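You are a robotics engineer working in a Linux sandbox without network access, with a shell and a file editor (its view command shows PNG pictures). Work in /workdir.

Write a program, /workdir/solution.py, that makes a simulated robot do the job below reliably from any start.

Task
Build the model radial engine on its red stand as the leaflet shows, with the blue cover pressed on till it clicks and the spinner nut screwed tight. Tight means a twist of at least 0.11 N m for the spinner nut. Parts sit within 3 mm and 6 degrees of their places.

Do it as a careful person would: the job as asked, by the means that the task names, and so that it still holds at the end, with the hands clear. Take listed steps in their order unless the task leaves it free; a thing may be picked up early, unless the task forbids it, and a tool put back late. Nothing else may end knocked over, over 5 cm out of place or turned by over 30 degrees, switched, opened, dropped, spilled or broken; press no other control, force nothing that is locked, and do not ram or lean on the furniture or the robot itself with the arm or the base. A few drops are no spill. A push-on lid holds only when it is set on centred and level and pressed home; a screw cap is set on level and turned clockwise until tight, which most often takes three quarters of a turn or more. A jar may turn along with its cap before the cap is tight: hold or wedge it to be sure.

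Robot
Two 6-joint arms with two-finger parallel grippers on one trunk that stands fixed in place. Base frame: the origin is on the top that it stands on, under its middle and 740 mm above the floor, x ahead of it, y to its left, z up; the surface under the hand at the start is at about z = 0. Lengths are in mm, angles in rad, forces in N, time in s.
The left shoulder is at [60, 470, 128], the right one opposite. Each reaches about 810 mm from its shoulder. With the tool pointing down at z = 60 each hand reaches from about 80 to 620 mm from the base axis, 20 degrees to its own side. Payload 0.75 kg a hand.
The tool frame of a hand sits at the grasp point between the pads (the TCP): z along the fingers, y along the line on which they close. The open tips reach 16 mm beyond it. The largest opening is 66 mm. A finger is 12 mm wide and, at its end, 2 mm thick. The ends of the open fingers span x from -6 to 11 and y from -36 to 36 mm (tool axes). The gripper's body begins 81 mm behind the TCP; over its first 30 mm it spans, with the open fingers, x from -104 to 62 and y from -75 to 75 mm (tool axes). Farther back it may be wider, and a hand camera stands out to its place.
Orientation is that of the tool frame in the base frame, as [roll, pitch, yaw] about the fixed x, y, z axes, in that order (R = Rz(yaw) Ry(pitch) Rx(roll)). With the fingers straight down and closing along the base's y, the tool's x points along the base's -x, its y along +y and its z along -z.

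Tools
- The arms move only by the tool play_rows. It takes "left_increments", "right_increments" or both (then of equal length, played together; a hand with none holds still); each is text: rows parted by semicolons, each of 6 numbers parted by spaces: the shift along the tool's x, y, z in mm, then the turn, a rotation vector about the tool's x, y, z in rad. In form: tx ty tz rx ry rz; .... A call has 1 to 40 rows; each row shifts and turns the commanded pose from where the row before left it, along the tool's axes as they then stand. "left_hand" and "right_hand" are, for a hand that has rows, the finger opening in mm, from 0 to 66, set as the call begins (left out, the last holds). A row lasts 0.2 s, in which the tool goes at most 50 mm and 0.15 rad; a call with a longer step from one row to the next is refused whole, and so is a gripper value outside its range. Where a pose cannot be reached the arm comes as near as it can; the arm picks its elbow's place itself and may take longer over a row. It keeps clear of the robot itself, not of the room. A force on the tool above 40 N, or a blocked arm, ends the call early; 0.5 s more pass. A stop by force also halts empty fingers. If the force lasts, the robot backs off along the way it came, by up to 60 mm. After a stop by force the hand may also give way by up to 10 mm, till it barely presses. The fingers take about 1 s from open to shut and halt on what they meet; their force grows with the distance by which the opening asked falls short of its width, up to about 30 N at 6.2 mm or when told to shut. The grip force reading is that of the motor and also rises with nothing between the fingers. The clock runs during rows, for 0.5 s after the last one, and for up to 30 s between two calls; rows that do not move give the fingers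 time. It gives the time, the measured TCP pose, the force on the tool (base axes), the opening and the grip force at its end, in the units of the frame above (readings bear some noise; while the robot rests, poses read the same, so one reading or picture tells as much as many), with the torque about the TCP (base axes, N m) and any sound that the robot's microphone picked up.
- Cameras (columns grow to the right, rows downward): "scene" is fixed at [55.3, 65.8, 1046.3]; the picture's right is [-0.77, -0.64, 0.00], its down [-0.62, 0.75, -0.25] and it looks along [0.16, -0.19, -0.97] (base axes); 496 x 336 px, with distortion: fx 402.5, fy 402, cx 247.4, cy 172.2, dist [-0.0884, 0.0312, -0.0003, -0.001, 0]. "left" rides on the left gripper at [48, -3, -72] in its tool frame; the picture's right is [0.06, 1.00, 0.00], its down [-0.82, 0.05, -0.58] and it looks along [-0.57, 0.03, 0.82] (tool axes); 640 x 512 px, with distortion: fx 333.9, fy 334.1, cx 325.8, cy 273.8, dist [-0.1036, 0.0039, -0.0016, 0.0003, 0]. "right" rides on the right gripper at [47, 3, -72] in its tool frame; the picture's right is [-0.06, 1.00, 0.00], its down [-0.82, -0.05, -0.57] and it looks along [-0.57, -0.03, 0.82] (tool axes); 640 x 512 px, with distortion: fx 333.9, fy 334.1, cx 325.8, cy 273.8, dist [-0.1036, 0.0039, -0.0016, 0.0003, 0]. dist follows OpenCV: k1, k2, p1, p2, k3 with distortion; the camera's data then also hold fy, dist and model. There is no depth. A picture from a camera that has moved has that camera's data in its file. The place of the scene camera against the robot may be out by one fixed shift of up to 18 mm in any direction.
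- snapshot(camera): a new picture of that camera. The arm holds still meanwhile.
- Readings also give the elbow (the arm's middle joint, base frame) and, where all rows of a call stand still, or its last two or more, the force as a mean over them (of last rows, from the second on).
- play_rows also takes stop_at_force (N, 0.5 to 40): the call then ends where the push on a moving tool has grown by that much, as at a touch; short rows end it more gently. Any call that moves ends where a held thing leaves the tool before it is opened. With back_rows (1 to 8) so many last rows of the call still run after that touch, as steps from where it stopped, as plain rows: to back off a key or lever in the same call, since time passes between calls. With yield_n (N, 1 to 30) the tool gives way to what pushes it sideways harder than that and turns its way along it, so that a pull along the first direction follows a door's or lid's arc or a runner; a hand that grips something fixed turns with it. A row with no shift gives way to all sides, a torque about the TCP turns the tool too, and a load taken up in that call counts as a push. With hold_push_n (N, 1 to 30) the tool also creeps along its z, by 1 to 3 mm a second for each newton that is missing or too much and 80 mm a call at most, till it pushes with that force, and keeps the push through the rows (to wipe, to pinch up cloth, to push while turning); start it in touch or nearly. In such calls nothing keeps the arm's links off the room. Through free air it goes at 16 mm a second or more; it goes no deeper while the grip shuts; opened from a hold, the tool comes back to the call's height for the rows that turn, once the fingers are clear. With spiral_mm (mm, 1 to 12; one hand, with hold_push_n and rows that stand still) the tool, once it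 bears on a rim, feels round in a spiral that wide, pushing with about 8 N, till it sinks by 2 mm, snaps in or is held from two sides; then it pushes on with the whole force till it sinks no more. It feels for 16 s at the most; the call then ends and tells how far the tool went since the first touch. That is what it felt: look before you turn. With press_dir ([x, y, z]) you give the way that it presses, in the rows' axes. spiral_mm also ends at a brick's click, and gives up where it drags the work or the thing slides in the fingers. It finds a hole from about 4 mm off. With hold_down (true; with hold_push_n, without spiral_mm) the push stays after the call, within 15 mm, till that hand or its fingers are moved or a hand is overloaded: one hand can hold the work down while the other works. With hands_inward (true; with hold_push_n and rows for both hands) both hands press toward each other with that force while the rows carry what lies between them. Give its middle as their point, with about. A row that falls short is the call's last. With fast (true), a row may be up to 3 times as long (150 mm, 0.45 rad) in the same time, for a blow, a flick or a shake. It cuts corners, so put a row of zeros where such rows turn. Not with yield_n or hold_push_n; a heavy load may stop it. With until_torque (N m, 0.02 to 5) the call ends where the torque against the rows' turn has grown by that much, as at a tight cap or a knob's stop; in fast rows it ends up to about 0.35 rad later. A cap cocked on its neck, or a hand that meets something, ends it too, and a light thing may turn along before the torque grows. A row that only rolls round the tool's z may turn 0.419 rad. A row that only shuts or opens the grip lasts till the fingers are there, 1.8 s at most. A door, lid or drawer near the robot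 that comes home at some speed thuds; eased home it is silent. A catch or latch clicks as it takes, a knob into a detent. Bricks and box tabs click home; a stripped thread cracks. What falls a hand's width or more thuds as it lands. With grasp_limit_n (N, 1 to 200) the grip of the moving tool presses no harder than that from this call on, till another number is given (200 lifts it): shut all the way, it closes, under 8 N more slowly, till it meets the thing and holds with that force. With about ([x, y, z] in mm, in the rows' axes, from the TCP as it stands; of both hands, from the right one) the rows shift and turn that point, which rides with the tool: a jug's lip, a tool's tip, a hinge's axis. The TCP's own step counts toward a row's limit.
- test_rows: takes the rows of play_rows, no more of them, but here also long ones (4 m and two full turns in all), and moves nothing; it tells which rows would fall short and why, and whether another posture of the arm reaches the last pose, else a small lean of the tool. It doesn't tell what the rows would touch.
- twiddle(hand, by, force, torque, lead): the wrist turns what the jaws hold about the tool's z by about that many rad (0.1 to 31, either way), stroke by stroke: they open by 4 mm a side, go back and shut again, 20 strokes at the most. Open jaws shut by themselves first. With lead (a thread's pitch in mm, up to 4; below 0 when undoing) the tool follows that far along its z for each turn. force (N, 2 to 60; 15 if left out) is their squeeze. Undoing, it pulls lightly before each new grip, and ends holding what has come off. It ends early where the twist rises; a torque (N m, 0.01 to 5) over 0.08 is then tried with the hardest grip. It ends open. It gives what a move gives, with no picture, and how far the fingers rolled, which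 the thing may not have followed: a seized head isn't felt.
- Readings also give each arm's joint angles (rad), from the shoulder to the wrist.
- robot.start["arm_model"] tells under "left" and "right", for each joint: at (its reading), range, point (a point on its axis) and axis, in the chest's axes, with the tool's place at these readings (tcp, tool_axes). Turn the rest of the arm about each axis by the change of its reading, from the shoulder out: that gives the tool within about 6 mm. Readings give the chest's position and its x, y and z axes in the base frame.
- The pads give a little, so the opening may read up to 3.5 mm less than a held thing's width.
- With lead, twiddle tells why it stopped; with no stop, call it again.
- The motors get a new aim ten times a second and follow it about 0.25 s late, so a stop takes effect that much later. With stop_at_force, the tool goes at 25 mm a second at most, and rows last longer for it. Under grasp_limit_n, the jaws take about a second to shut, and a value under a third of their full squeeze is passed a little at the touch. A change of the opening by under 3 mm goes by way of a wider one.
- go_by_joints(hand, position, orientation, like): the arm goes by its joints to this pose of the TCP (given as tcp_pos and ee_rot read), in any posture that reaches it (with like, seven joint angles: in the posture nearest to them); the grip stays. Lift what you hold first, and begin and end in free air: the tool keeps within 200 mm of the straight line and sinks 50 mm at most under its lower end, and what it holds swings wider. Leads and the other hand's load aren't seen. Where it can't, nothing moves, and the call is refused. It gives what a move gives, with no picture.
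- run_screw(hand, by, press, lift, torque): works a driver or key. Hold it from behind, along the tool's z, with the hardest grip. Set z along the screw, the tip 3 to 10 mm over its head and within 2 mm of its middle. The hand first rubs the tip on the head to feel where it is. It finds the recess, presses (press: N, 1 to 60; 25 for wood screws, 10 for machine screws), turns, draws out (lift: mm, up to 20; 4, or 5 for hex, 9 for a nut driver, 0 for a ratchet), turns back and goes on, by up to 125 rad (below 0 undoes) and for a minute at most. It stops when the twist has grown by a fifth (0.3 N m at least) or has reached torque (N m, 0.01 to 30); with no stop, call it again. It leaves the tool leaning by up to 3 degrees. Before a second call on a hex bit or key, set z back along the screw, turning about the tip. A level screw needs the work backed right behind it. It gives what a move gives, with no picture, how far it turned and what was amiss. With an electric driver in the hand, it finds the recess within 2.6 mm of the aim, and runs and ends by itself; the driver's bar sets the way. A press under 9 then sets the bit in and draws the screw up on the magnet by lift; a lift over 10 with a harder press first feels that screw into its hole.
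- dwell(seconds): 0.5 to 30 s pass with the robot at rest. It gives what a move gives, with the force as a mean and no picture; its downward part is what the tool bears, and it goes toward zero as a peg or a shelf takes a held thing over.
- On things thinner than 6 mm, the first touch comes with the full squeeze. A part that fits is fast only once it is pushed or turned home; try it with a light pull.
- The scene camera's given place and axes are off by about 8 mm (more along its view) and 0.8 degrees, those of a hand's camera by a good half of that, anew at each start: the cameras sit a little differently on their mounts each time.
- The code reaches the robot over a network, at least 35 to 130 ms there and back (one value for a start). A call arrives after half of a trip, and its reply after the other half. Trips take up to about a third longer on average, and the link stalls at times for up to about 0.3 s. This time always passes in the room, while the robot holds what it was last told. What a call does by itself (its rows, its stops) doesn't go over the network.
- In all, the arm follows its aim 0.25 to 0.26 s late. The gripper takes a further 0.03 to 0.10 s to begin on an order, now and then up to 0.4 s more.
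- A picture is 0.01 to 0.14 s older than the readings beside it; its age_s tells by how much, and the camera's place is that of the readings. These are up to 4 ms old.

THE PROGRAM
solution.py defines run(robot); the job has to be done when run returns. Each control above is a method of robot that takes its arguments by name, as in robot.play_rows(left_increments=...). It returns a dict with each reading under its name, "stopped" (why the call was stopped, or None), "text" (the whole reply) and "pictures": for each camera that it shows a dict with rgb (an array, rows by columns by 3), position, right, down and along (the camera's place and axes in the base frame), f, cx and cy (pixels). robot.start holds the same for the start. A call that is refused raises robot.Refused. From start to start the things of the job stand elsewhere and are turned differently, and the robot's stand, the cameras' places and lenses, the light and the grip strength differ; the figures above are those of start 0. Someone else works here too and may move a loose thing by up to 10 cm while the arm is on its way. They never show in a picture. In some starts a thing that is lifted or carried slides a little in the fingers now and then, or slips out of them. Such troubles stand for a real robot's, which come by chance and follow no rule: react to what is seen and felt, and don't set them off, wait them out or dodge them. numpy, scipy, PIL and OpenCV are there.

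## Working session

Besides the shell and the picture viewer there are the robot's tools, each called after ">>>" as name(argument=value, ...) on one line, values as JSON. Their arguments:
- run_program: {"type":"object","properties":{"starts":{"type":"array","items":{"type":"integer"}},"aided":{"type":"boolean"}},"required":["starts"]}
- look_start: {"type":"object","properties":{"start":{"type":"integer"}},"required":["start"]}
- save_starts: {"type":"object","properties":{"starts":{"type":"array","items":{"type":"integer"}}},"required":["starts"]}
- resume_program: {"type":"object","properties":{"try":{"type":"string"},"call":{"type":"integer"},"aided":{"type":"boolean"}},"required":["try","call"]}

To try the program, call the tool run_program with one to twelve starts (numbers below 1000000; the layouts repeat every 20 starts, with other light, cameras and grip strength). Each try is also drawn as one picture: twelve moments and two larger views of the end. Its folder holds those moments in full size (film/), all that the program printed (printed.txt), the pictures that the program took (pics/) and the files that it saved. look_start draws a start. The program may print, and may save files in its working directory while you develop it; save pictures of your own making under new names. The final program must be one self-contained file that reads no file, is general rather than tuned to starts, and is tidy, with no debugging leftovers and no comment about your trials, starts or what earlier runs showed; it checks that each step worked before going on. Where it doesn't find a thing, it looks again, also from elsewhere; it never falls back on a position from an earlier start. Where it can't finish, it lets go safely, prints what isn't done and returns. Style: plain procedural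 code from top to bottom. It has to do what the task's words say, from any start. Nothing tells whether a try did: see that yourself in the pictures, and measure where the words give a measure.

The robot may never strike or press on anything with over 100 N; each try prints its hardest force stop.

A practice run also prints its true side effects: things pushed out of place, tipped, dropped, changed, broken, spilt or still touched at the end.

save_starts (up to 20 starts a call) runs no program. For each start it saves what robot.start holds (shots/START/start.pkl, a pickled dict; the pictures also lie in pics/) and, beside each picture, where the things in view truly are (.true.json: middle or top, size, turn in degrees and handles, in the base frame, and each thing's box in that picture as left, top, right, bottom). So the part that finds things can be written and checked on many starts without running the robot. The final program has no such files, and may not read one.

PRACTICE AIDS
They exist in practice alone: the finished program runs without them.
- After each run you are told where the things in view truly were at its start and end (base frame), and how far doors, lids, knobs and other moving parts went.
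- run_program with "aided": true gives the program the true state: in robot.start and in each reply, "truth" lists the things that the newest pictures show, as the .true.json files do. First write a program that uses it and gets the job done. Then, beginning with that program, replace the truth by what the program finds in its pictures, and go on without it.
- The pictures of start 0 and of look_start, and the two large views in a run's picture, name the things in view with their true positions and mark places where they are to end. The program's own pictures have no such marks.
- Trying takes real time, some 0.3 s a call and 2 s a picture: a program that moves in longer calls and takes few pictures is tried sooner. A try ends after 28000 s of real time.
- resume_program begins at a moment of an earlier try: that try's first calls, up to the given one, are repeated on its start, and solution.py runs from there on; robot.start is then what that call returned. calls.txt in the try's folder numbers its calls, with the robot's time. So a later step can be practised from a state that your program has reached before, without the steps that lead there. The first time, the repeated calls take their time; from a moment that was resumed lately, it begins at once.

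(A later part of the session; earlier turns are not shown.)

```bash
cd /workdir; cat src/40_fit.py src/50_find.py src/55_survey.py
```

```text
# ---------------------------------------------------------------- fitting shapes to pictures

def in_the_open(kind, X, eye):
    """Which points this shape does not hide from the eye; all in the shape's frame."""
    steps = np.r_[1.2:8:.9, 8:min(2 * kind.radius, 110):1.8]
    return distance_to(kind, X[:, None] + unit(eye - X)[:, None] * steps[:, None]).min(1) > -.35


def outline(kind, eye, count):
    """Points on the edges that show from eye, and for each the way across it, square to the line of sight."""
    X, along, a, b = np.moveaxis(kind.edges, 1, 0)
    ray = unit(eye - X)
    fa, fb = np.sum(a * ray, 1), np.sum(b * ray, 1)
    across = np.cross(along, ray)
    crease = (np.sum(a * b, 1) < .8) & (np.minimum(fa, fb) > .12)
    i = np.nonzero(((fa * fb <= 0) | crease) & (norm(across) > .35))[0]
    i = i[np.linspace(0, len(i) - 1, min(len(i), int(1.5 * count))).astype(int)]
    i = i[in_the_open(kind, X[i], eye)]
    return X[i], unit(across[i]) * np.sign(np.sum(across[i] * (a + b)[i], 1))[:, None]


def unobstructed(pic, X, thing, among):
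    """Which points lie in the picture, hidden neither by the fingers nor by other things."""
    eye = pic.camera[:3, 3]
    shown = sample(pic.free, project(pic, X)) > 0
    if thing.held:
        shown |= np.abs(apply(pic.mount @ inv(pic.camera), X)[:, 1]) < pic.width / 2 - .3
    for other in among:
        if other is not thing and other.pose is not None:
            Y, e = apply(inv(other.pose), X), apply(inv(other.pose), eye)
            ray = unit(e - Y)
            t = np.maximum(-np.sum(Y * ray, 1), 0)
            i = np.nonzero(shown & (norm(Y + ray * t[:, None]) < other.kind.radius))[0]
            steps = np.maximum(t[i, None] + np.arange(-other.kind.radius, other.kind.radius, 2), 2)
            shown[i] = distance_to(other.kind, Y[i, None] + ray[i, None] * steps[..., None]).min(1, initial=FAR) > 0
    return shown


def edge_profiles(thing, T, pic, reach, count, among):
    """For points of the outline: how strong an edge the picture has at each half pixel across it."""
    eye = pic.camera[:3, 3]
    X, across = outline(thing.kind, apply(inv(T), eye), count)
    X, across = apply(T, X), across @ T[:3, :3].T
    shown = unobstructed(pic, X, thing, among)
    X, across = X[shown], across[shown]
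    uv = project(pic, X)
    step = project(pic, X + .1 * across) - uv
    along = unit(project(pic, X + .1 * np.cross(across, unit(eye - X))) - uv)
    normal = along[:, ::-1] * [1, -1]
    size = np.sum(step * normal, 1) * 10
    at = uv[:, None] + normal[:, None] * np.arange(-reach - 1, reach + 1.1, .5)[:, None]
    values = sum(sample(pic.tones, at + along[:, None] * side) for side in (-1.5, 0, 1.5)) / 3
    inside = np.all((at > 2) & (at < np.array(pic.free.shape[::-1]) - 3), -1)
    change = norm(values[:, 3:-1] - values[:, 1:-3]) * inside[:, 2:-2] / (values.mean((1, 2))[:, None] + 20)
    return X, across / np.abs(size)[:, None], np.where((size < 0)[:, None], change[:, ::-1], change)


def edge_peaks(change):
    """Where each profile has its edges, to a fraction of a pixel, and how much each counts."""
    before, here, after = change[:, :-2], change[:, 1:-1], change[:, 2:]
    bulge = np.maximum(2 * here - before - after, 1e-6)
    places = (np.arange(here.shape[1]) - here.shape[1] // 2 + np.clip((after - before) / bulge / 2, -.5, .5)) / 2
    strength = np.maximum(here - .025, 0)
    return places, (here >= before) & (here > after), strength / (strength + .15) * here / (change.max(1, keepdims=True) + .02)


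def fit_shape(thing, T, pictures, prior, stages=(7, 4, 2.5), count=260, among=None):
    """The pose near T at which the thing's outline lies on edges. prior(T) gives further residuals."""
    for reach in stages:
        lines = [edge_profiles(thing, T, pic, np.ceil(reach), count, S.things if among is None else among) for pic in pictures]
        X, across, change = [np.concatenate(parts) for parts in zip(*lines)]
        if len(X) < 12:
            return Bag(pose=T, match=0., points=0, weight=np.zeros((6, 6)))
        places, peak, strength = edge_peaks(change)
        J = np.c_[across, np.cross(X - T[:3, 3], across)] / np.sum(across ** 2, 1)[:, None]
        r = prior(T)
        P = np.array([prior(nudged(T, d)) - r for d in np.eye(6) * 1e-4]).T * 1e4
        d = np.zeros(6)
        for width in np.geomspace(.5 * reach, max(.18 * reach, .6), 8):
            off = places - (J @ d)[:, None]
            pull = peak * strength * np.exp(-.5 * (off / width) ** 2)
            total = pull.sum(1)
            W = total / (total + .08) / (4 * width ** 2)
            H = (J.T * W) @ J + P.T @ P
            d += np.linalg.solve(H, (J.T * W) @ (np.sum(pull * off, 1) / (total + 1e-9)) - P.T @ (r + P @ d))
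        T = nudged(T, d)
    return Bag(pose=T, match=np.mean(total / (total + .15)), points=len(X), weight=H)


def near(T, mm, degrees, axes=np.eye(4)):
    """A prior that ties a pose to T, within so much along and about the given axes."""
    scale = np.r_[np.broadcast_to(mm, 3), np.broadcast_to(degrees, 3) * DEG]
    return lambda U: (difference(U, T).reshape(2, 3) @ axes[:3, :3]).ravel() / scale


# ---------------------------------------------------------------- finding the parts

MAT_COLOUR = np.float32([62, 95, 76])
COLOURS = dict(  # log of red over green, of blue over green and of brightness: middle, then spread
    mat=[(-.41, -.22, 4.2), (.07, .05, .4)], table=[(.15, -.29, 4.95), (.04, .05, .35)], blue=[(-.15, .12, 4.6), (.08, .06, .5)],
    grey=[(.02, -.04, 4.8), (.05, .06, .45)], black=[(.03, -.08, 3.3), (.12, .1, .45)], brass=[(.15, -1.2, 4.2), (.17, .4, .8)],
    orange=[(.46, -.48, 4.5), (.08, .15, .35)], red=[(.55, -.08, 4.1), (.15, .06, .4)])
LOOKS = dict(steel=dict(grey=1, black=.6, table=.1, mat=.1), shiny=dict(grey=1, black=.8, table=.8, mat=.8), black=dict(black=1, grey=.75),
             blue=dict(blue=1, grey=.2), red=dict(red=1),
             brass=dict(brass=1, grey=.25, orange=.2), copper=dict(orange=1, red=.3), wood=dict(orange=1, brass=.3, red=.2))


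def develop(arm, pic):
    """Even out the camera's colour cast by the mat's green, and name the colour of each pixel."""
    pic.tones = cv2.GaussianBlur(np.float32(pic.rgb), (0, 0), .6) * np.float32(MAT_COLOUR / arm.green)
    del pic.rgb
    r, g, b = cv2.split(np.log(cv2.GaussianBlur(pic.tones, (0, 0), .7) + 3))
    features = r - g, b - g, (r + g + b) / 3
    cost = [3.5 * np.log1p(sum(((f - m) / s) ** 2 for f, m, s in zip(features, *colour)) / 4) + np.log(np.prod(colour[1])).item()
            for colour in COLOURS.values()]
    pic.names = np.uint8(np.where(pic.free > 0, np.argmin(cost, 0), len(COLOURS)))


def colour_at(pic, X):
    """The index into COLOURS of what shows at each point; one beyond the last where nothing does."""
    u, v = np.moveaxis(np.int32(project(pic, X) + 1.5) - 1, -1, 0)
    rows, columns = pic.names.shape
    inside = (u >= 0) & (u < columns) & (v >= 0) & (v < rows)
    return np.where(inside, pic.names[v * inside, u * inside], len(COLOURS))


def likeness(paints, unseen):
    return np.array([[LOOKS[paint].get(name, 0) for name in COLOURS] + [unseen] for paint in paints], np.float32)


def colour_match(kind, T, pictures, count=150):
    """For each pose in T: how much of the shape's face has its own colours in the pictures."""
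    pick = slice(0, None, len(kind.skin) // count + 1)
    X, normals = apply(T, kind.skin[pick]), kind.normals[pick] @ np.swapaxes(T[..., :3, :3], -1, -2)
    table, total, weights = likeness(kind.paints[pick], .3), 0, 0
    for pic in pictures:
        to, names = pic.camera[:3, 3] - X, colour_at(pic, X)
        weight = np.maximum(np.sum(normals * to, -1), 0) / norm(to) ** 3 * np.where(names < len(COLOURS), 1, .3)
        total, weights = total + np.sum(weight * table[np.arange(len(table)), names], -1), weights + weight.sum(-1)
    return total / weights


def ground_height(X):
    return np.where(off_board(X) < 0, MAT, 0.)


def rested(kind, T):
    """The pose that a shape comes to when it is let down at T onto table and board."""
    points = np.vstack([kind.skin[::len(kind.skin) // 200 + 1], kind.corners]) - kind.middle
    T = T @ shift(*kind.middle)
    tips = np.c_[np.zeros((9, 3)), np.vstack([np.zeros(3), circle(2.5 * DEG, 0, 8)])]
    for _ in range(18):
        options = nudged(T, tips)
        X = apply(options, points)
        options[:, 2, 3] += (ground_height(X) - X[..., 2]).max(1)
        best = np.argmin(options[:, 2, 3] + .05 * (np.arange(9) > 0))
        T = options[best]
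        if best == 0:
            break
    return T @ shift(*-kind.middle)


def best_views(pictures, X, count=3):
    """The pictures that show the points X best."""
    def merit(pic):
        to = pic.camera[:3, 3] - X.mean(0)
        return np.mean(colour_at(pic, X) < len(COLOURS)) ** 2 * unit(to)[2] / norm(to)

    ranked = sorted(pictures, key=merit, reverse=True)[:count]
    return [pic for pic in ranked if merit(pic) > max(.4 * merit(ranked[0]), 5e-4)]


def spots_for(kind, pictures, places, cell=2.):
    """Where the pictures, laid flat, show a patch of this kind's colour and outline: position and heading, best first."""
    low, high = places.min(0) - kind.radius, places.max(0) + kind.radius
    X = np.stack(np.meshgrid(np.arange(low[0], high[0], cell), np.arange(low[1], high[1], cell), [0.], indexing='ij'), -1)[:, :, 0]
    plain = kind.paints != 'shiny'
    top = kind.skin[plain & (kind.normals[:, 2] > .5)]
    X[..., 2] = ground_height(X) * 1.3 + np.median(top[:, 2]) - kind.skin[:, 2].min()
    table, total, weights = likeness(set(kind.paints[plain]), 0).max(0), 0, 1e-6
    for pic in pictures:
        to, names = pic.camera[:3, 3] - X, colour_at(pic, X)
        weight = (names < len(COLOURS)) * unit(to)[..., 2] ** 4 / norm(to) ** 2 * 1e5
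        total, weights = total + weight * table[names], weights + weight
    flat = np.float32(total / (weights + .03))
    half, headings, scores = int(kind.radius / cell) + 6, np.arange(kind.headings) * np.pi / kind.headings, []
    for angle in headings:
        patch = np.zeros((2 * half + 1,) * 2, np.uint8)
        patch[tuple(np.int32(apply(turn(z=angle), kind.skin[plain & (kind.normals[:, 2] > -.5)] - kind.middle)[:, :2] / cell + half + .5).T)] = 1
        patch = cv2.morphologyEx(patch, cv2.MORPH_CLOSE, np.ones((2, 2)))
        halo = cv2.dilate(patch, np.ones((11, 11))) - cv2.dilate(patch, np.ones((3, 3)))
        scores.append(cv2.filter2D(flat, -1, patch / patch.sum() - halo / halo.sum()))
    score = np.max(scores, 0)
    peaks = np.argwhere((score == cv2.dilate(score, np.ones((13, 13)))) & (score > .1))
    spots = [Bag(at=X[i, j], heading=headings[np.argmax([s[i, j] for s in scores])], score=score[i, j]) for i, j in peaks]
    return sorted((s for s in spots if norm(places[:, :2] - s.at[:2]).min() < 30), key=lambda s: -s.score)


def levelled(kind, T):
    """T laid flat if it nearly is, and on the ground if it nearly is; also whether it lies flat."""
    ups = np.array([T[:3, :3] @ lie[2, :3] for lie in kind.lies + kind.odd_lies])
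    up = ups[np.argmax(ups[:, 2])]
    flat = up[2] > np.cos(6 * DEG)
    if flat:
        T = nudged(T @ shift(*kind.middle), np.r_[0, 0, 0, np.cross(up, UP)]) @ shift(*-kind.middle)
    X = apply(T, np.vstack([kind.skin, kind.corners]))
    gap = above_ground(X).min()
    return shift(z=-gap * (abs(gap) < 3.5)) @ T, flat


def judged(thing, T, pictures, prior, stages=(7, 4, 2.5)):
    fit = fit_shape(thing, T, pictures, prior, stages)
    fit.colour = colour_match(thing.kind, fit.pose, pictures, 400)
    fit.score = fit.match * fit.colour ** .5
    fit.good = fit.match > .42 and fit.colour > .42
    return fit


def pose_at(thing, spot, pictures, lies):
    """The best fit of a thing near a spot, whichever way it lies."""
    kind, fits = thing.kind, []
    for lie in lies:
        T = shift(*spot.at) @ turn(z=spot.heading) @ lie @ shift(*-kind.middle)
        for size in (1, .4):
            T = rested(kind, T)
            jolts = RANDOM.normal(size=(200, 6)) * [4, 4, 0, 0, 0, 5 / kind.radius] * size
            jolts[:, 2] = RANDOM.choice([0, 7], 200) * (off_board(spot.at) < 0)
            options = nudged(T, jolts)
            T = options[np.argsort(colour_match(kind, options, pictures))[-8:]].mean(0)
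            T[:3, :3] = Rotation.from_matrix(T[:3, :3]).as_matrix()
        sway = 12 if kind.headings > 1 else 6
        fit = judged(thing, T, pictures, near(T, 4, (sway, sway, 10)))
        sunk = -above_ground(apply(fit.pose, kind.corners)).min()
        fit.score -= .02 * max(sunk - 2, 0) + .01 * max(-sunk - 10, 0)
        fits.append(fit)
    return max(fits, key=lambda fit: fit.score)


def find(things, pictures, places, odd=False):
    """Give poses to lost things of one kind, as far as the pictures show such things at places not yet taken."""
    kind, fits = things[0].kind, []
    spots = [s for s in spots_for(kind, pictures, places)
             if off_furniture(s.at, S.arms[0].stand) > 3 and off_things(s.at[None])[0] > 2 and norm(s.at[:2]) > 60]
    for spot in spots[:len(things) + 3]:
        views = best_views(pictures, spot.at + kind.skin[::50] - kind.middle)
        if views and spot.score > .3:
            fit = pose_at(things[0], spot, views, kind.lies + kind.odd_lies * odd)
            dbg('  spot', kind.name, spot.at, '%.2f %.2f %.2f' % (spot.score, fit.match, fit.colour), told(fit.pose))  # DBG
            fits += [(fit.score * spot.score, fit.pose)] * int(fit.good)
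    things = list(things)
    for _, T in sorted(fits, key=lambda fit: -fit[0]):
        if things and np.mean(off_things(apply(T, kind.skin)) < -1) < .05:
            things.pop().pose = levelled(kind, T)[0]


def refit(thing, pic, mm, degrees, axes=np.eye(4)):
    """The best fit in one picture near the pose that the thing is thought to have, from several starts."""
    middle = shift(*thing.kind.middle)
    prior = near(thing.pose @ middle, mm, degrees, axes)
    jolts = RANDOM.normal(size=(120, 2, 3)) * [np.broadcast_to(mm, 3), np.broadcast_to(degrees, 3) * DEG]
    starts = nudged(thing.pose @ middle, (jolts @ axes[:3, :3].T).reshape(-1, 6)) @ inv(middle)
    starts = [thing.pose, *starts[np.argsort(colour_match(thing.kind, starts, [pic]))[-3:]]]
    fits = [judged(thing, T, [pic], lambda U: prior(U @ middle), (10, 6, 4, 2.5)) for T in starts]
    return max(fits, key=lambda fit: fit.score - .004 * np.sum(prior(fit.pose @ middle) ** 2))


# ---------------------------------------------------------------- calibration

MODEL_GUESS = np.r_[np.zeros(6), .015, 350, 0, 0, np.zeros(8)]
MODEL_SPREAD = np.r_[.03, .015, .015, .06, .04, .04, .008, 150, 150, 1.5, 4, 4, 5, .005, .005, .005, .004, .007]


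def set_model(arm, x):
    arm.model = x
    arm.zero, arm.flex, arm.stand = x[:6], x[6], x[7:10]
    arm.mount = nudged(arm.given_mount, x[10:16])
    arm.base = shift(*arm.shoulder - arm.stand) @ turn(*x[16:]) @ shift(*-arm.shoulder)


def whitener(weight, least):
    return np.linalg.inv(np.linalg.cholesky(np.linalg.inv(weight) + np.diag(np.square(least))))


def fit_model(arm):
    """Joint zeros, flex, the stand's place and the camera's seat, from the measured camera poses."""
    q = np.array([s.q for s in arm.sightings])
    seen = np.array([s.camera for s in arm.sightings])
    whiten = np.array([whitener(s.weight, np.r_[np.where(s.sure, .4, 30), .4, .0015, .0015, .0015]) for s in arm.sightings])

    def misfit(x):
        set_model(arm, x)
        tips = arm.tips.whiten @ difference(arm.mount @ arm.tips.pose, np.eye(4)) if arm.tips else []
        return np.r_[(whiten @ difference(seen, tool_at(arm, q) @ arm.mount)[..., None]).ravel(), tips, (x - MODEL_GUESS) / MODEL_SPREAD]

    arm.drift = np.zeros(6)
    fit = least_squares(misfit, arm.model, x_scale=MODEL_SPREAD, loss='soft_l1', f_scale=2., max_nfev=40)
    misfit(fit.x)
    if arm.tips: dbg(arm.name, 'misfit', np.sqrt(np.mean(fit.fun[:6 * len(q) + 6].reshape(-1, 6) ** 2, axis=1)).round(1), 'zero', arm.zero / DEG, 'stand', arm.stand, 'mount', arm.model[10:13])  # DBG


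def learn_from(arm, pic):
    """Measure a picture's camera pose from the mat, and fit the arm's model to it. False if the mat doesn't tell it."""
    first = len(arm.sightings) < 3
    fit = camera_from_grid(pic, first)
    if fit is None or fit.share < .75:
        return False
    for reach in (200, 20) if first else (20,):
        squares, leads = squares_off(pic, fit.camera, reach)
        fit.camera = shift(*-squares) @ fit.camera
    if leads.min() < 10 * first:
        return False
    colour = np.median(pic.rgb[green(pic) * pic.free > 0], 0)
    arm.sightings.append(Bag(q=pic.q, camera=fit.camera, weight=fit.weight, sure=leads > 45, colour=colour))
    arm.green = np.median([s.colour for s in arm.sightings], 0)
    fit_model(arm)
    return True


def learn_fingertips(arm, pictures):
    """Pin the camera's seat down by the open fingers, which stand out in the mean of many pictures."""
    mean = Bag(rgb=sum(np.float32(pic.rgb) for pic in pictures) / len(pictures), K=arm.lens.K, dist=arm.lens.dist,
               camera=arm.mount, free=np.ones(arm.lens.size, np.uint8))
    develop(arm, mean)
    fit = fit_shape(Bag(kind=S.kinds.fingertips, held=False), np.eye(4), [mean], near(np.eye(4), 2, 1), (12, 7, 4, 2.5), among=[])
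    dbg('tips', difference(fit.pose, np.eye(4)) / [1, 1, 1, DEG, DEG, DEG], round(fit.match, 2), fit.points)  # DBG
    if fit.match > .3:
        arm.tips = Bag(pose=inv(arm.mount) @ fit.pose, whiten=whitener(fit.weight, [.1, .1, .1, .004, .02, .003]))
        fit_model(arm)


# ---------------------------------------------------------------- looking around

SIGHT = np.array([-np.sin(17 * DEG), 0, np.cos(17 * DEG)])
STANCES = np.array([upright(yaw * DEG, lean * DEG) @ turn(x=roll * DEG)
                    for yaw in range(0, 360, 20) for lean in (-20, -5, 10, 25) for roll in (-20, 0, 20)])


def viewpoints(arm, target, distance):
    """Joint angles at which the hand's camera sees target from that far, clear of the fingers."""
    T = STANCES.copy()
    T[:, :3, 3] = target - T[:, :3, :3] @ (arm.mount[:3, 3] + distance * SIGHT)
    q = joints_for(arm, T)
    return q[within_reach(arm, T, q)]


def novelty(q, earlier):
    return np.min([norm((q - e) * [1, 1, 1, 1, 1, .4]) for e in earlier] + [np.full(len(q), 1.2)], 0)


def go_to_best(arm, options, merit):
    """Travel to the best of many joint angles that is free. False if none is."""
    for q in options[np.argsort(-merit)][:60]:
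        if clearance(arm, tool_at(arm, q), OPEN) > 10 and route(arm, q, OPEN):
            travel(arm, q, OPEN)
            return True
    return False


def covered(arm, camera, places):
    """Which places a camera sees well, or each of many cameras."""
    to = camera[..., None, :3, 3] - places
    free = sample(past_fingers(arm, OPEN), project(arm.lens, places, camera)) > 0
    engine = norm(places[:, :2] + to[..., :2] * (45 / to[..., 2:])) < 50
    return free & ~engine & (norm(to) < 420) & (unit(to)[..., 2] > .68)


def survey(arm, places, pictures, take, distance=300):
    """Add pictures until nearly every place is in two of them."""
    for _ in range(9):
        seen = sum((covered(arm, pic.camera, places) for pic in pictures), np.zeros(len(places)))
        want = np.maximum(2 - seen, 0) ** 2
        if want.sum() <= .1 * len(places):
            break
        options = np.vstack([viewpoints(arm, target, distance) for target in RANDOM.choice(places, 8, p=want / want.sum())])
        gain = covered(arm, tool_at(arm, options) @ arm.mount, places) @ want
        merit = gain * (.3 + novelty(options, [pic.q for pic in pictures])) / (8 + norm(options - arm.q))
        if not gain.any() or not go_to_best(arm, options, merit):
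            break
        pictures.append(take(arm))
    return pictures


def work_area(arm):
    """Places on this arm's half of the table."""
    x, y = np.meshgrid(np.arange(70, 580, 25.), np.arange(-20, 430, 25.) * arm.side)
    X = np.c_[x.ravel(), y.ravel(), np.full(x.size, 15.)] - arm.stand
    return X[(off_furniture(X, arm.stand) > 10) & (norm(X[:, :2]) > STAND_RADIUS)]


def study(arm):
    pic = snapshot(arm)
    learn_from(arm, pic)
    return pic


def get_bearings(arm):
    """Calibrate an arm on the mat while it looks over its half of the table. Gives the pictures."""
    pictures, tried = [], []
    while len(pictures) < 3:
        options = viewpoints(arm, [0, 15 * arm.side, STAND_TOP], 310)
        merit = novelty(options, tried) - .15 * norm(options - arm.q) - .8 * tilt(tool_at(arm, options))
        if len(tried) == 9 or not go_to_best(arm, options, merit):
            raise Trouble('the %s camera does not find the red stand on its mat' % arm.name)
        tried.append(arm.q)
        pic = snapshot(arm)
        if learn_from(arm, pic):
            pictures.append(pic)
    learn_fingertips(arm, survey(arm, work_area(arm), pictures, study))
    for pic in pictures:
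        place_by_model(arm, pic)
        place_by_grid(arm, pic)
        develop(arm, pic)
    return pictures


def take_turn(arm):
    """Get the other arm out of the way."""
    for other in S.arms:
        if other is not arm and norm(other.q - other.home) > .15:
            travel(other, other.home)


def take_stock():
    """Calibrate both arms and find the parts."""
    pictures = []
    for arm in S.arms:
        take_turn(arm)
        pictures += get_bearings(arm)
    places = np.vstack([work_area(arm) for arm in S.arms])
    for name in ('exhaust', 'propeller', 'cover', 'ignition', 'cylinder', 'nut', 'housing', 'spacer'):
        find(S.parts[name], pictures, places)
    S.views = [Bag(camera=pic.camera, K=pic.K, dist=pic.dist, names=pic.names) for pic in pictures]


def search(thing):
    """Look for a part: first around where it was last, then all over the table."""
    for reach in (130, np.inf) if thing.last is not None else (np.inf,):
        middle = np.zeros(3) if thing.last is None else thing.last
        for arm in sorted(S.arms, key=lambda arm: norm(arm.shoulder - arm.stand - middle)):
            places = work_area(arm)
            places = places[norm((places - middle)[:, :2]) < reach]
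            if thing.pose is None and len(places):
                take_turn(arm)
                pictures = survey(arm, places, [], look, 260)
                if pictures:
                    find([thing], pictures, places, odd=True)
    if thing.pose is None:
        raise Trouble('the %s is nowhere to be seen' % thing.kind.name)


def lose(thing):
    thing.last, thing.pose, thing.held = thing.pose[:3, 3], None, False
```

```bash
cd /workdir; cat src/60_plan.py src/70_handle.py
```

```text
# ---------------------------------------------------------------- planning grips

TIP = shift(*-FINGERTIP)
HOVER, LIFT = 40., 34.
ROOM_TO_TAKE, ROOM_TO_LEAVE = 12., 7.
DETOUR = 1.5


def grips(options):
    """Tool poses in a part's frame, with the part's width there and how much worse than the best each is."""
    poses, gaps, costs, seating = map(np.array, zip(*options))
    return Bag(poses=poses, gaps=gaps, costs=costs, seating=seating)


def side_grips(gap, heights, yaws=(0,)):
    return grips([(shift(z=height + 5 * abs(np.sin(lean))) @ upright(yaw, lean) @ TIP, gap,
                   ((lean - .1) / .7) ** 2 + 4 * yaw ** 2 + .15 * (height - heights[0]), abs(lean) < .75)
                  for lean in np.arange(-50, 51, 10) * DEG for height in heights for yaw in yaws])


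def ring_grips():
    return grips([(shift(0, -56.5, 5) @ turn(x=roll * DEG) @ upright(yaw, lean * DEG) @ shift(z=6) @ TIP, 10, (lean / 15) ** 2, True)
                  for roll in (10, 20, 30) for yaw in (0, np.pi) for lean in (-15, 0, 15)])


def cylinder_grips():
    """Across the barrel, best with the camera over the foot; and from end to end, to roll it over."""
    across = [(shift(-8, 0, 0) @ turn(x=roll * DEG) @ upright(yaw, lean * DEG) @ shift(z=5) @ TIP, 23,
               (wrap(roll, 180) / 30) ** 2 + ((lean - 12) / 35) ** 2 + .8 * (yaw != 0), abs(roll) < 90 and abs(lean) < 40)
              for roll in (-20, -10, 0, 10, 20, 180) for yaw in (np.pi, 0) for lean in (-48, -32, -24, -16, -8, 0, 8, 16, 24, 32, 48)]
    along = [(turn(x=roll * DEG) @ upright(yaw) @ TIP, 56.6, 1., False) for roll in range(0, 360, 10) for yaw in (np.pi / 2, -np.pi / 2)]
    return grips(across + along)


def teach_handling(kinds):
    """For each kind: its grips, the turns that leave it the same, its seat on the engine, the point that
    goes in first, and the heights over the seat at which it meets something narrow."""
    round_about = 24
    for kind, holds, count, seat, gates in (
            (kinds.exhaust, ring_grips(), round_about, shift(z=33), [6]),
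            (kinds.cylinder, cylinder_grips(), 1, shift(53.65, 0, 57), [19]),
            (kinds.cover, side_grips(31.8, [11]), round_about, shift(z=67), [68, 39]),
            (kinds.ignition, side_grips(44.8, [3]), round_about, shift(z=73.8), [61, 13]),
            (kinds.housing, side_grips(32.5, [2]), round_about, shift(z=86.6), [48.5, 19.5]),
            (kinds.propeller, side_grips(25.5, [3, 6, 8], (-.25, 0, .25)), 2, shift(z=106) @ turn(z=np.pi / 2), [29]),
            (kinds.spacer, side_grips(22.7, [2]), round_about, shift(z=119), [16]),
            (kinds.nut, side_grips(25.8, [2]), round_about, shift(z=133), [2])):
        kind.grips, kind.seat, kind.gates = holds, seat, gates
        kind.turns = np.array([turn(z=2 * np.pi * k / count) for k in range(count)])
        kind.nose = (-26.5, 0, -9) if kind is kinds.cylinder else (0, 0, 0)


def seen_free(X):
    """Whether some picture showed bare ground behind each of these points."""
    free = np.zeros(X.shape[:-1], bool)
    for pic in S.views:
        eye = pic.camera[:3, 3]
        behind = X + (X - eye) * (X[..., 2:] - MAT / 2) / (eye[2] - X[..., 2:])
        free |= colour_at(pic, X) == np.where(off_board(behind) < 0, list(COLOURS).index('mat'), list(COLOURS).index('table'))
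    return free


def strain(arm, T, rise):
    """How awkward these tool poses are; infinite where the arm cannot reach them, or not from behind and above."""
    q = joints_for(arm, T)
    able = within_reach(arm, T, q) & (T[..., 2, 2] < -.45)
    for other in (T @ shift(z=-HOVER), shift(z=rise) @ T):
        able &= within_reach(arm, other, joints_for(arm, other))
    cost = (np.arccos(np.clip(-T[..., 2, 2], -1, 1)) / .9) ** 2 + 2 * np.maximum(.9 - q[..., 2], 0) + .15 * q[..., 3] ** 2
    return np.where(able, cost, np.inf)


def crowding(arm, T, opening, thing):
    """How cramped the hand is at each of these poses and behind them; infinite where it doesn't fit."""
    room = np.minimum(*[clearance(arm, T @ shift(z=-back), min(opening, OPEN), but=[thing]) for back in (0, HOVER / 2)])
    return np.where(room > 1, .25 * np.maximum(4.5 - room, 0), np.inf)


def visits(arm, thing, poses, room, rise, usable=True):
    """The cost of having the hand at the thing, for each of its poses (rows) and grips (columns)."""
    holds = thing.kind.grips
    T = poses[:, None] @ holds.poses
    cost = np.where(usable, strain(arm, T, rise), np.inf)
    for gap in np.unique(holds.gaps):
        rows, columns = np.nonzero(np.isfinite(cost) & (holds.gaps == gap))
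        for first in range(0, len(rows), 60):
            some = rows[first:first + 60], columns[first:first + 60]
            cost[some] += crowding(arm, T[some], gap + room, thing)
    return cost


def taking(arm, thing):
    """Like visits, for picking the thing up. Unseen spots and grips that have failed count against."""
    kind = thing.kind
    poses = thing.pose @ kind.turns
    cost = visits(arm, thing, poses, ROOM_TO_TAKE, lift_for(thing))
    rows, columns = np.nonzero(np.isfinite(cost))
    T = poses[rows] @ kind.grips.poses[columns]
    if len(T) and norm(thing.pose[:2, 3]) > STAND_RADIUS:
        tips = np.array([(x, y, 16.) for x in (-2, 3, 8) for y in (-1, 1)]) * (kind.grips.gaps[columns, None, None] * [0, .5, 0] + [1, 7, 1])
        cost[rows, columns] += 1.2 * (1 - seen_free(apply(T, tips)).mean(1))
    for failed in thing.failed:
        cost[rows, columns] += np.exp(-(norm(T[:, :3, :3] - failed[:3, :3]).sum(1) / 1.2) ** 2)
    return cost


def lift_for(thing):
    """How far a thing must rise to come free of pegs, or of the engine if it is on it."""
    if norm(thing.pose[:2, 3]) > STAND_RADIUS:
        return LIFT
    return max(clear_height(thing.kind) + thing.kind.seat[2, 3] - thing.pose[2, 3], 10)


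def clear_height(kind):
    """The height over its seat from which a part is let down."""
    return (kind.gates[0] if kind is S.kinds.cylinder else SHAFT_TOP - kind.seat[2, 3]) + 10


def parking_poses(thing, lie):
    """Poses on bare mat where the thing could be put down, to be taken again."""
    kind = thing.kind
    x, y = np.meshgrid(np.arange(-140, 80, 30.), np.arange(-210, 211, 30.))
    spots = np.c_[x.ravel(), y.ravel(), np.full(x.size, MAT)]
    around = spots[:, None] + np.vstack([circle(r, 2) for r in np.linspace(8, min(kind.radius + 6, 62), 4)])
    bare = ((seen_free(around).mean(1) > .97) & (off_things(around + [0, 0, 10], [thing]).min(1) > 10)
            & (norm(spots[:, :2]) > STAND_RADIUS + 45))
    spots = spots[bare][np.argsort(norm(spots[bare] - [-60, 0, 0]))][:12]
    rest = shift(z=-apply(lie, kind.corners)[:, 2].min()) @ lie
    return np.array([shift(*spot) @ turn(z=yaw * DEG) @ rest for spot in spots for yaw in range(0, 360, 30)]).reshape(-1, 4, 4)


def parking_table(thing):
    """Parking poses, and the cost of having a hand there, by pose, arm and grip."""
    kind, holds, poses, costs = thing.kind, thing.kind.grips, [], []
    for lie in kind.lies[::2] if tilt(thing.pose) > 45 * DEG else kind.lies[:1]:
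        floor = apply(lie, kind.corners)[:, 2].min()
        hands = [apply(lie @ G, np.vstack([fingers(min(gap + ROOM_TO_TAKE, OPEN)), S.body])) for G, gap in zip(holds.poses, holds.gaps)]
        base = np.where([X[:, 2].min() > floor + 1 for X in hands], holds.costs, np.inf)
        for P in parking_poses(thing, lie):
            poses.append(P)
            costs.append([strain(arm, P @ holds.poses, LIFT) + base for arm in S.arms])
    return np.array(poses), np.array(costs)


def move_of(thing, takes, which, goal, cost, parking):
    a, g = which
    holds = thing.kind.grips
    return Bag(arm=S.arms[a], thing=thing, turn=thing.kind.turns[np.argmin(takes[a, :, g])], grip=holds.poses[g], gap=holds.gaps[g],
               goal=goal, cost=cost, parking=parking)


def best_of(cost):
    return np.unravel_index(np.argmin(cost), cost.shape)


def by_parking(thing, takes, seating):
    """The best move to a parking pose from which the thing gets to its seat in at most three more; None if there is none."""
    holds, checked = thing.kind.grips, set()
    poses, at = parking_table(thing)
    for _ in range(400 * bool(len(poses))):
        via = np.full_like(at, np.inf)
        for _ in range(3):
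            onward = at + np.minimum(seating, via.min(0))
            via = at + onward.min((1, 2), keepdims=True) + DETOUR
        total = via + takes.min(1)
        p, *first = best_of(total)
        if not np.isfinite(total.min()):
            break
        unchecked = {(p, *first), (p, *best_of(onward[p]))} - checked
        if not unchecked:
            return move_of(thing, takes, first, poses[p], total.min(), True)
        for p, a, g in unchecked:
            at[p, a, g] += crowding(S.arms[a], poses[p] @ holds.poses[g], holds.gaps[g] + ROOM_TO_TAKE, thing)
        checked |= unchecked
    return None


def plan(things, seat):
    """The best next move to bring one of these like things to a seat: straight there, or to a parking pose first."""
    kind, moves = things[0].kind, []
    goals = seat @ kind.turns
    gives = np.array([visits(arm, things[0], S.engine.pose @ goals, ROOM_TO_LEAVE, clear_height(kind), kind.grips.seating) for arm in S.arms])
    seating = gives.min(1) + kind.grips.costs
    takes = [np.array([taking(arm, thing) for arm in S.arms]) for thing in things]
    for thing, take in zip(things, takes):
        cost = take.min(1) + seating
        a, g = best_of(cost)
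        moves.append(move_of(thing, take, (a, g), goals[np.argmin(gives[a, :, g])], cost[a, g], False))
    for thing, take in sorted(zip(things, takes), key=lambda pair: (pair[1] + kind.grips.costs).min()):
        best = min(move.cost for move in moves)
        if best > seating.min() + DETOUR * (1.5 + thing.parked) and not any(move.parking for move in moves):
            moves += filter(None, [by_parking(thing, take, seating)])
    best = min(moves, key=lambda move: move.cost)
    if not np.isfinite(best.cost):
        raise Trouble('no hand can take the %s as it lies' % kind.name)
    return best


# ---------------------------------------------------------------- picking and placing

def check_in_hand(arm, pic):
    """Measure how the load sits in the fingers."""
    thing, tool = arm.load, tool_at(arm)
    thing.pose = tool @ thing.in_hand
    fit = refit(thing, pic, (2.5, .6, 1.5), (3, 6, 3), tool)
    dbg('   in hand', told(inv(tool) @ fit.pose, thing.in_hand), '%.2f %.2f' % (fit.match, fit.colour), 'w', arm.width)  # DBG
    if fit.match > .3:
        thing.pose, thing.in_hand = fit.pose, inv(tool) @ fit.pose


def check_engine(pic):
    """Measure where the engine stands; it is loose on the mat."""
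    flat = shift(*S.engine.pose[:2, 3]) @ turn(z=heading(S.engine.pose))
    fit = fit_shape(S.engine, flat, [pic], near(flat, (1.5, 1.5, .5), (.1, .1, 2)), count=500)
    dbg('   engine', told(fit.pose), '%.2f' % fit.match, fit.points, 'grid', getattr(pic, 'grid', None))  # DBG
    if fit.match > .25:
        S.engine.pose = fit.pose


def check_place(arm, thing):
    """Look at a part that should lie before the hand, and measure its pose. False if it isn't there."""
    pic = look(arm)
    if norm(thing.pose[:2, 3]) < STAND_RADIUS:
        check_engine(pic)
        fit = refit(thing, pic, (1.2, 1.2, 2.5), (3, 3, 4))
    else:
        sway = 2 if levelled(thing.kind, thing.pose)[1] else 5
        fit = refit(thing, pic, (4, 4, .8), (sway, sway, 8))
    dbg('   place', thing.kind.name, told(fit.pose), 'moved', told(fit.pose, thing.pose), '%.2f %.2f' % (fit.match, fit.colour), truth_near(thing.kind, fit.pose))  # DBG
    if fit.good:
        thing.pose = fit.pose
    return fit.good


def pick_up(move):
    arm, thing = move.arm, move.thing
    thing.pose = thing.pose @ move.turn
    opening, planned = min(move.gap + ROOM_TO_TAKE, OPEN), thing.pose @ move.grip
    take_turn(arm)
    travel(arm, joints_for(arm, planned @ shift(z=-HOVER)), opening)
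    if not check_place(arm, thing):
        lose(thing)
        raise Trouble('the %s is not where it was' % thing.kind.name)
    T = thing.pose @ move.grip
    if norm((T - planned)[:3, 3]) > 8 or clearance(arm, T, opening, but=[thing]) < -.5:
        raise Trouble('the %s has shifted' % thing.kind.name)
    thing.failed.append(T)
    glide(arm, T @ shift(z=-22), 7)
    settle(arm, T @ shift(z=-22), 1.5, 3, 2.5 * DEG, FINGERTIP, 3)
    glide(arm, T, 4, rest=2)
    settle(arm, T, 1.2, 1, 2.5 * DEG, FINGERTIP, 3)
    miss = apply(inv(T) @ tool_at(arm), FINGERTIP) - FINGERTIP
    dbg('   at grip', miss)  # DBG
    if norm(miss) > 4:
        raise Trouble('the fingers did not get round the %s' % thing.kind.name)
    set_grip(arm, 0, 4)
    dbg('   shut', arm.width, arm.squeeze)  # DBG
    if not move.gap - 7.5 < arm.width < move.gap + 3:
        raise Trouble('the fingers did not close on the %s' % thing.kind.name)
    tool, lift = tool_at(arm), lift_for(thing)
    thing.in_hand = inv(tool) @ thing.pose
    thing.in_hand[1, 3] -= apply(inv(tool) @ T, FINGERTIP)[1]
    thing.held, thing.gap, arm.load = True, arm.width, thing
    plunge(arm, shift(z=min(lift, 14)) @ tool, FINGERTIP)
    glide(arm, shift(z=lift) @ tool, 6)
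    check_in_hand(arm, look(arm))
    thing.failed.pop()


def let_go(arm):
    """Open the fingers a little and draw back."""
    thing = arm.load
    inch(arm, np.zeros(6), 1, free=False)
    thing.pose, thing.held, arm.load = tool_at(arm) @ thing.in_hand, False, None
    set_grip(arm, thing.gap + 1 + ROOM_TO_LEAVE)
    glide(arm, tool_at(arm) @ shift(z=-HOVER), 6)


def holding_at(thing, T, height):
    """The tool pose that holds a thing so high over the pose T."""
    return shift(z=height) @ T @ inv(thing.in_hand)


def park(move):
    arm, thing = move.arm, move.thing
    travel(arm, joints_for(arm, holding_at(thing, move.goal, LIFT)))
    check_in_hand(arm, look(arm))
    glide(arm, holding_at(thing, move.goal, 5), 6)
    settle(arm, holding_at(thing, move.goal, 5), 3, 2, 2 * DEG, tries=1)
    plunge(arm, holding_at(thing, move.goal, -1.5))
    let_go(arm)
    thing.pose, thing.parked, thing.failed = levelled(thing.kind, thing.pose)[0], thing.parked + 1, []
    if not check_place(arm, thing):
        lose(thing)


def sight(arm):
    """Measure the load and the engine in one picture."""
    pic = look(arm)
    check_in_hand(arm, pic)
    check_engine(pic)


def off_seat(thing, goal):
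    """Where the thing's leading point is, against where it has to end."""
    return apply(thing.pose, thing.kind.nose) - apply(S.engine.pose @ goal, thing.kind.nose)


def pass_gate(arm, goal, gate):
    """Line the load up just over a narrow place and let it in; failing that, feel around it."""
    thing = arm.load
    for aside in np.vstack([np.zeros((2, 3)), circle(.9, 0, 4), circle(1.4, 0, 5)]):
        def over(height):
            return holding_at(thing, S.engine.pose @ goal @ shift(*aside), height)

        glide(arm, over(gate + 4), 4)
        sight(arm)
        nose = apply(thing.in_hand, thing.kind.nose)
        settle(arm, over(gate + 3.5), .35, 1.5, 1.5 * DEG, nose)
        thing.pose = tool_at(arm) @ thing.in_hand; dbg('   over gate', off_seat(thing, goal))  # DBG
        depth = max(gate - 6, -3)
        plunge(arm, over(depth), nose)
        thing.pose = tool_at(arm) @ thing.in_hand; dbg('   by arm', off_seat(thing, goal))  # DBG
        sight(arm)
        dbg('   gate', gate, off_seat(thing, goal), truth_near(thing.kind, thing.pose))  # DBG
        if off_seat(thing, goal)[2] < max(gate - 2.5, 1):
            return
        plunge(arm, shift(z=gate + 2 - off_seat(thing, goal)[2]) @ tool_at(arm), nose)
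    raise Trouble('the %s does not go in' % thing.kind.name)


def snap_on(arm, nose):
    clicks = S.clicks
    for force in (6, 10, 15, 20, 26):
        bear_down(arm, force, nose, 3)
        if S.clicks > clicks:
            dbg('   click at', force)  # DBG
            return True
    return False


def insert(move):
    arm, thing, goal = move.arm, move.thing, move.goal
    travel(arm, joints_for(arm, holding_at(thing, S.engine.pose @ goal, clear_height(thing.kind))))
    sight(arm)
    for gate in thing.kind.gates:
        pass_gate(arm, goal, gate)
    nose = apply(thing.in_hand, thing.kind.nose)
    if off_seat(thing, goal)[2] > 16:
        glide(arm, holding_at(thing, S.engine.pose @ goal, 7), 4, free=False)
    plunge(arm, holding_at(thing, S.engine.pose @ goal, -2), nose)
    if thing.kind is S.kinds.cover:
        thing.clicked = snap_on(arm, nose)
    thing.pose = tool_at(arm) @ thing.in_hand; dbg('   down', off_seat(thing, goal))  # DBG
    let_go(arm)
    if not check_place(arm, thing):
        lose(thing)
        raise Trouble('the %s did not stay on the engine' % thing.kind.name)
    dbg('   ON', thing.kind.name, told(inv(S.engine.pose @ goal) @ thing.pose))  # DBG


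def is_seated(thing, seat):
    off = inv(S.engine.pose @ seat) @ thing.pose
    return norm(off[:3, 3]) < 2.8 and tilt(off) < 5.5 * DEG and getattr(thing, 'clicked', True)


def recover():
    """After a mishap: hands empty and clear."""
    for arm in S.arms:
        thing = arm.load
        if thing and arm.width < thing.gap - 7:
            thing.pose, arm.load = tool_at(arm) @ thing.in_hand, None
            lose(thing)
        elif thing:
            put_aside(arm)
        if clearance(arm, tool_at(arm), arm.width) < 10:
            if arm.grip < arm.width - 3:
                set_grip(arm, arm.width + ROOM_TO_LEAVE)
            glide(arm, tool_at(arm) @ shift(z=-HOVER), 6)


def put_aside(arm):
    """Put the load down on bare mat, or failing that let go where it is."""
    thing = arm.load
    thing.pose = tool_at(arm) @ thing.in_hand
    poses = parking_poses(thing, max(thing.kind.lies[::2], key=lambda lie: thing.pose[2, :3] @ lie[2, :3]))
    cost = strain(arm, poses @ inv(thing.in_hand), LIFT)
    if norm(thing.pose[:2, 3]) < STAND_RADIUS:
        glide(arm, shift(z=lift_for(thing)) @ tool_at(arm), 4, free=False)
    for P in poses[np.argsort(cost)][:np.isfinite(cost).sum()]:
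        if np.isfinite(crowding(arm, P @ inv(thing.in_hand), thing.gap + ROOM_TO_TAKE, thing)):
            return park(Bag(arm=arm, thing=thing, goal=P))
    let_go(arm)


def mount(name, slot):
    """Bring a loose part of this kind to its seat on the engine."""
    things = [thing for thing in S.parts[name] if not thing.done]
    seat = turn(z=slot * SECTOR) @ things[0].kind.seat
    for _ in range(9):
        try:
            for thing in things:
                if thing.pose is None and (thing.last is not None or all(other.pose is None for other in things)):
                    search(thing)
            found = [thing for thing in things if thing.pose is not None]
            begun = [thing for thing in found if thing.parked or norm(thing.pose[:2, 3]) < STAND_RADIUS]
            move = plan(begun or found, seat)
            dbg('MOVE', move.arm.name, move.thing.kind.name, told(move.thing.pose), 'park ' + told(move.goal) if move.parking else 'seat', '%.1f' % move.cost, 'grip', told(move.grip @ turn(y=np.pi)))  # DBG
            pick_up(move)
            if move.parking:
                park(move)
            else:
                insert(move)
                if is_seated(move.thing, seat):
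                    move.thing.done = True
                    return
        except Trouble as trouble:
            print('Trying again:', trouble)
            dbg('TROUBLE', trouble)  # DBG
            recover()
    raise Trouble('the %s could not be fitted' % things[0].kind.name)
```

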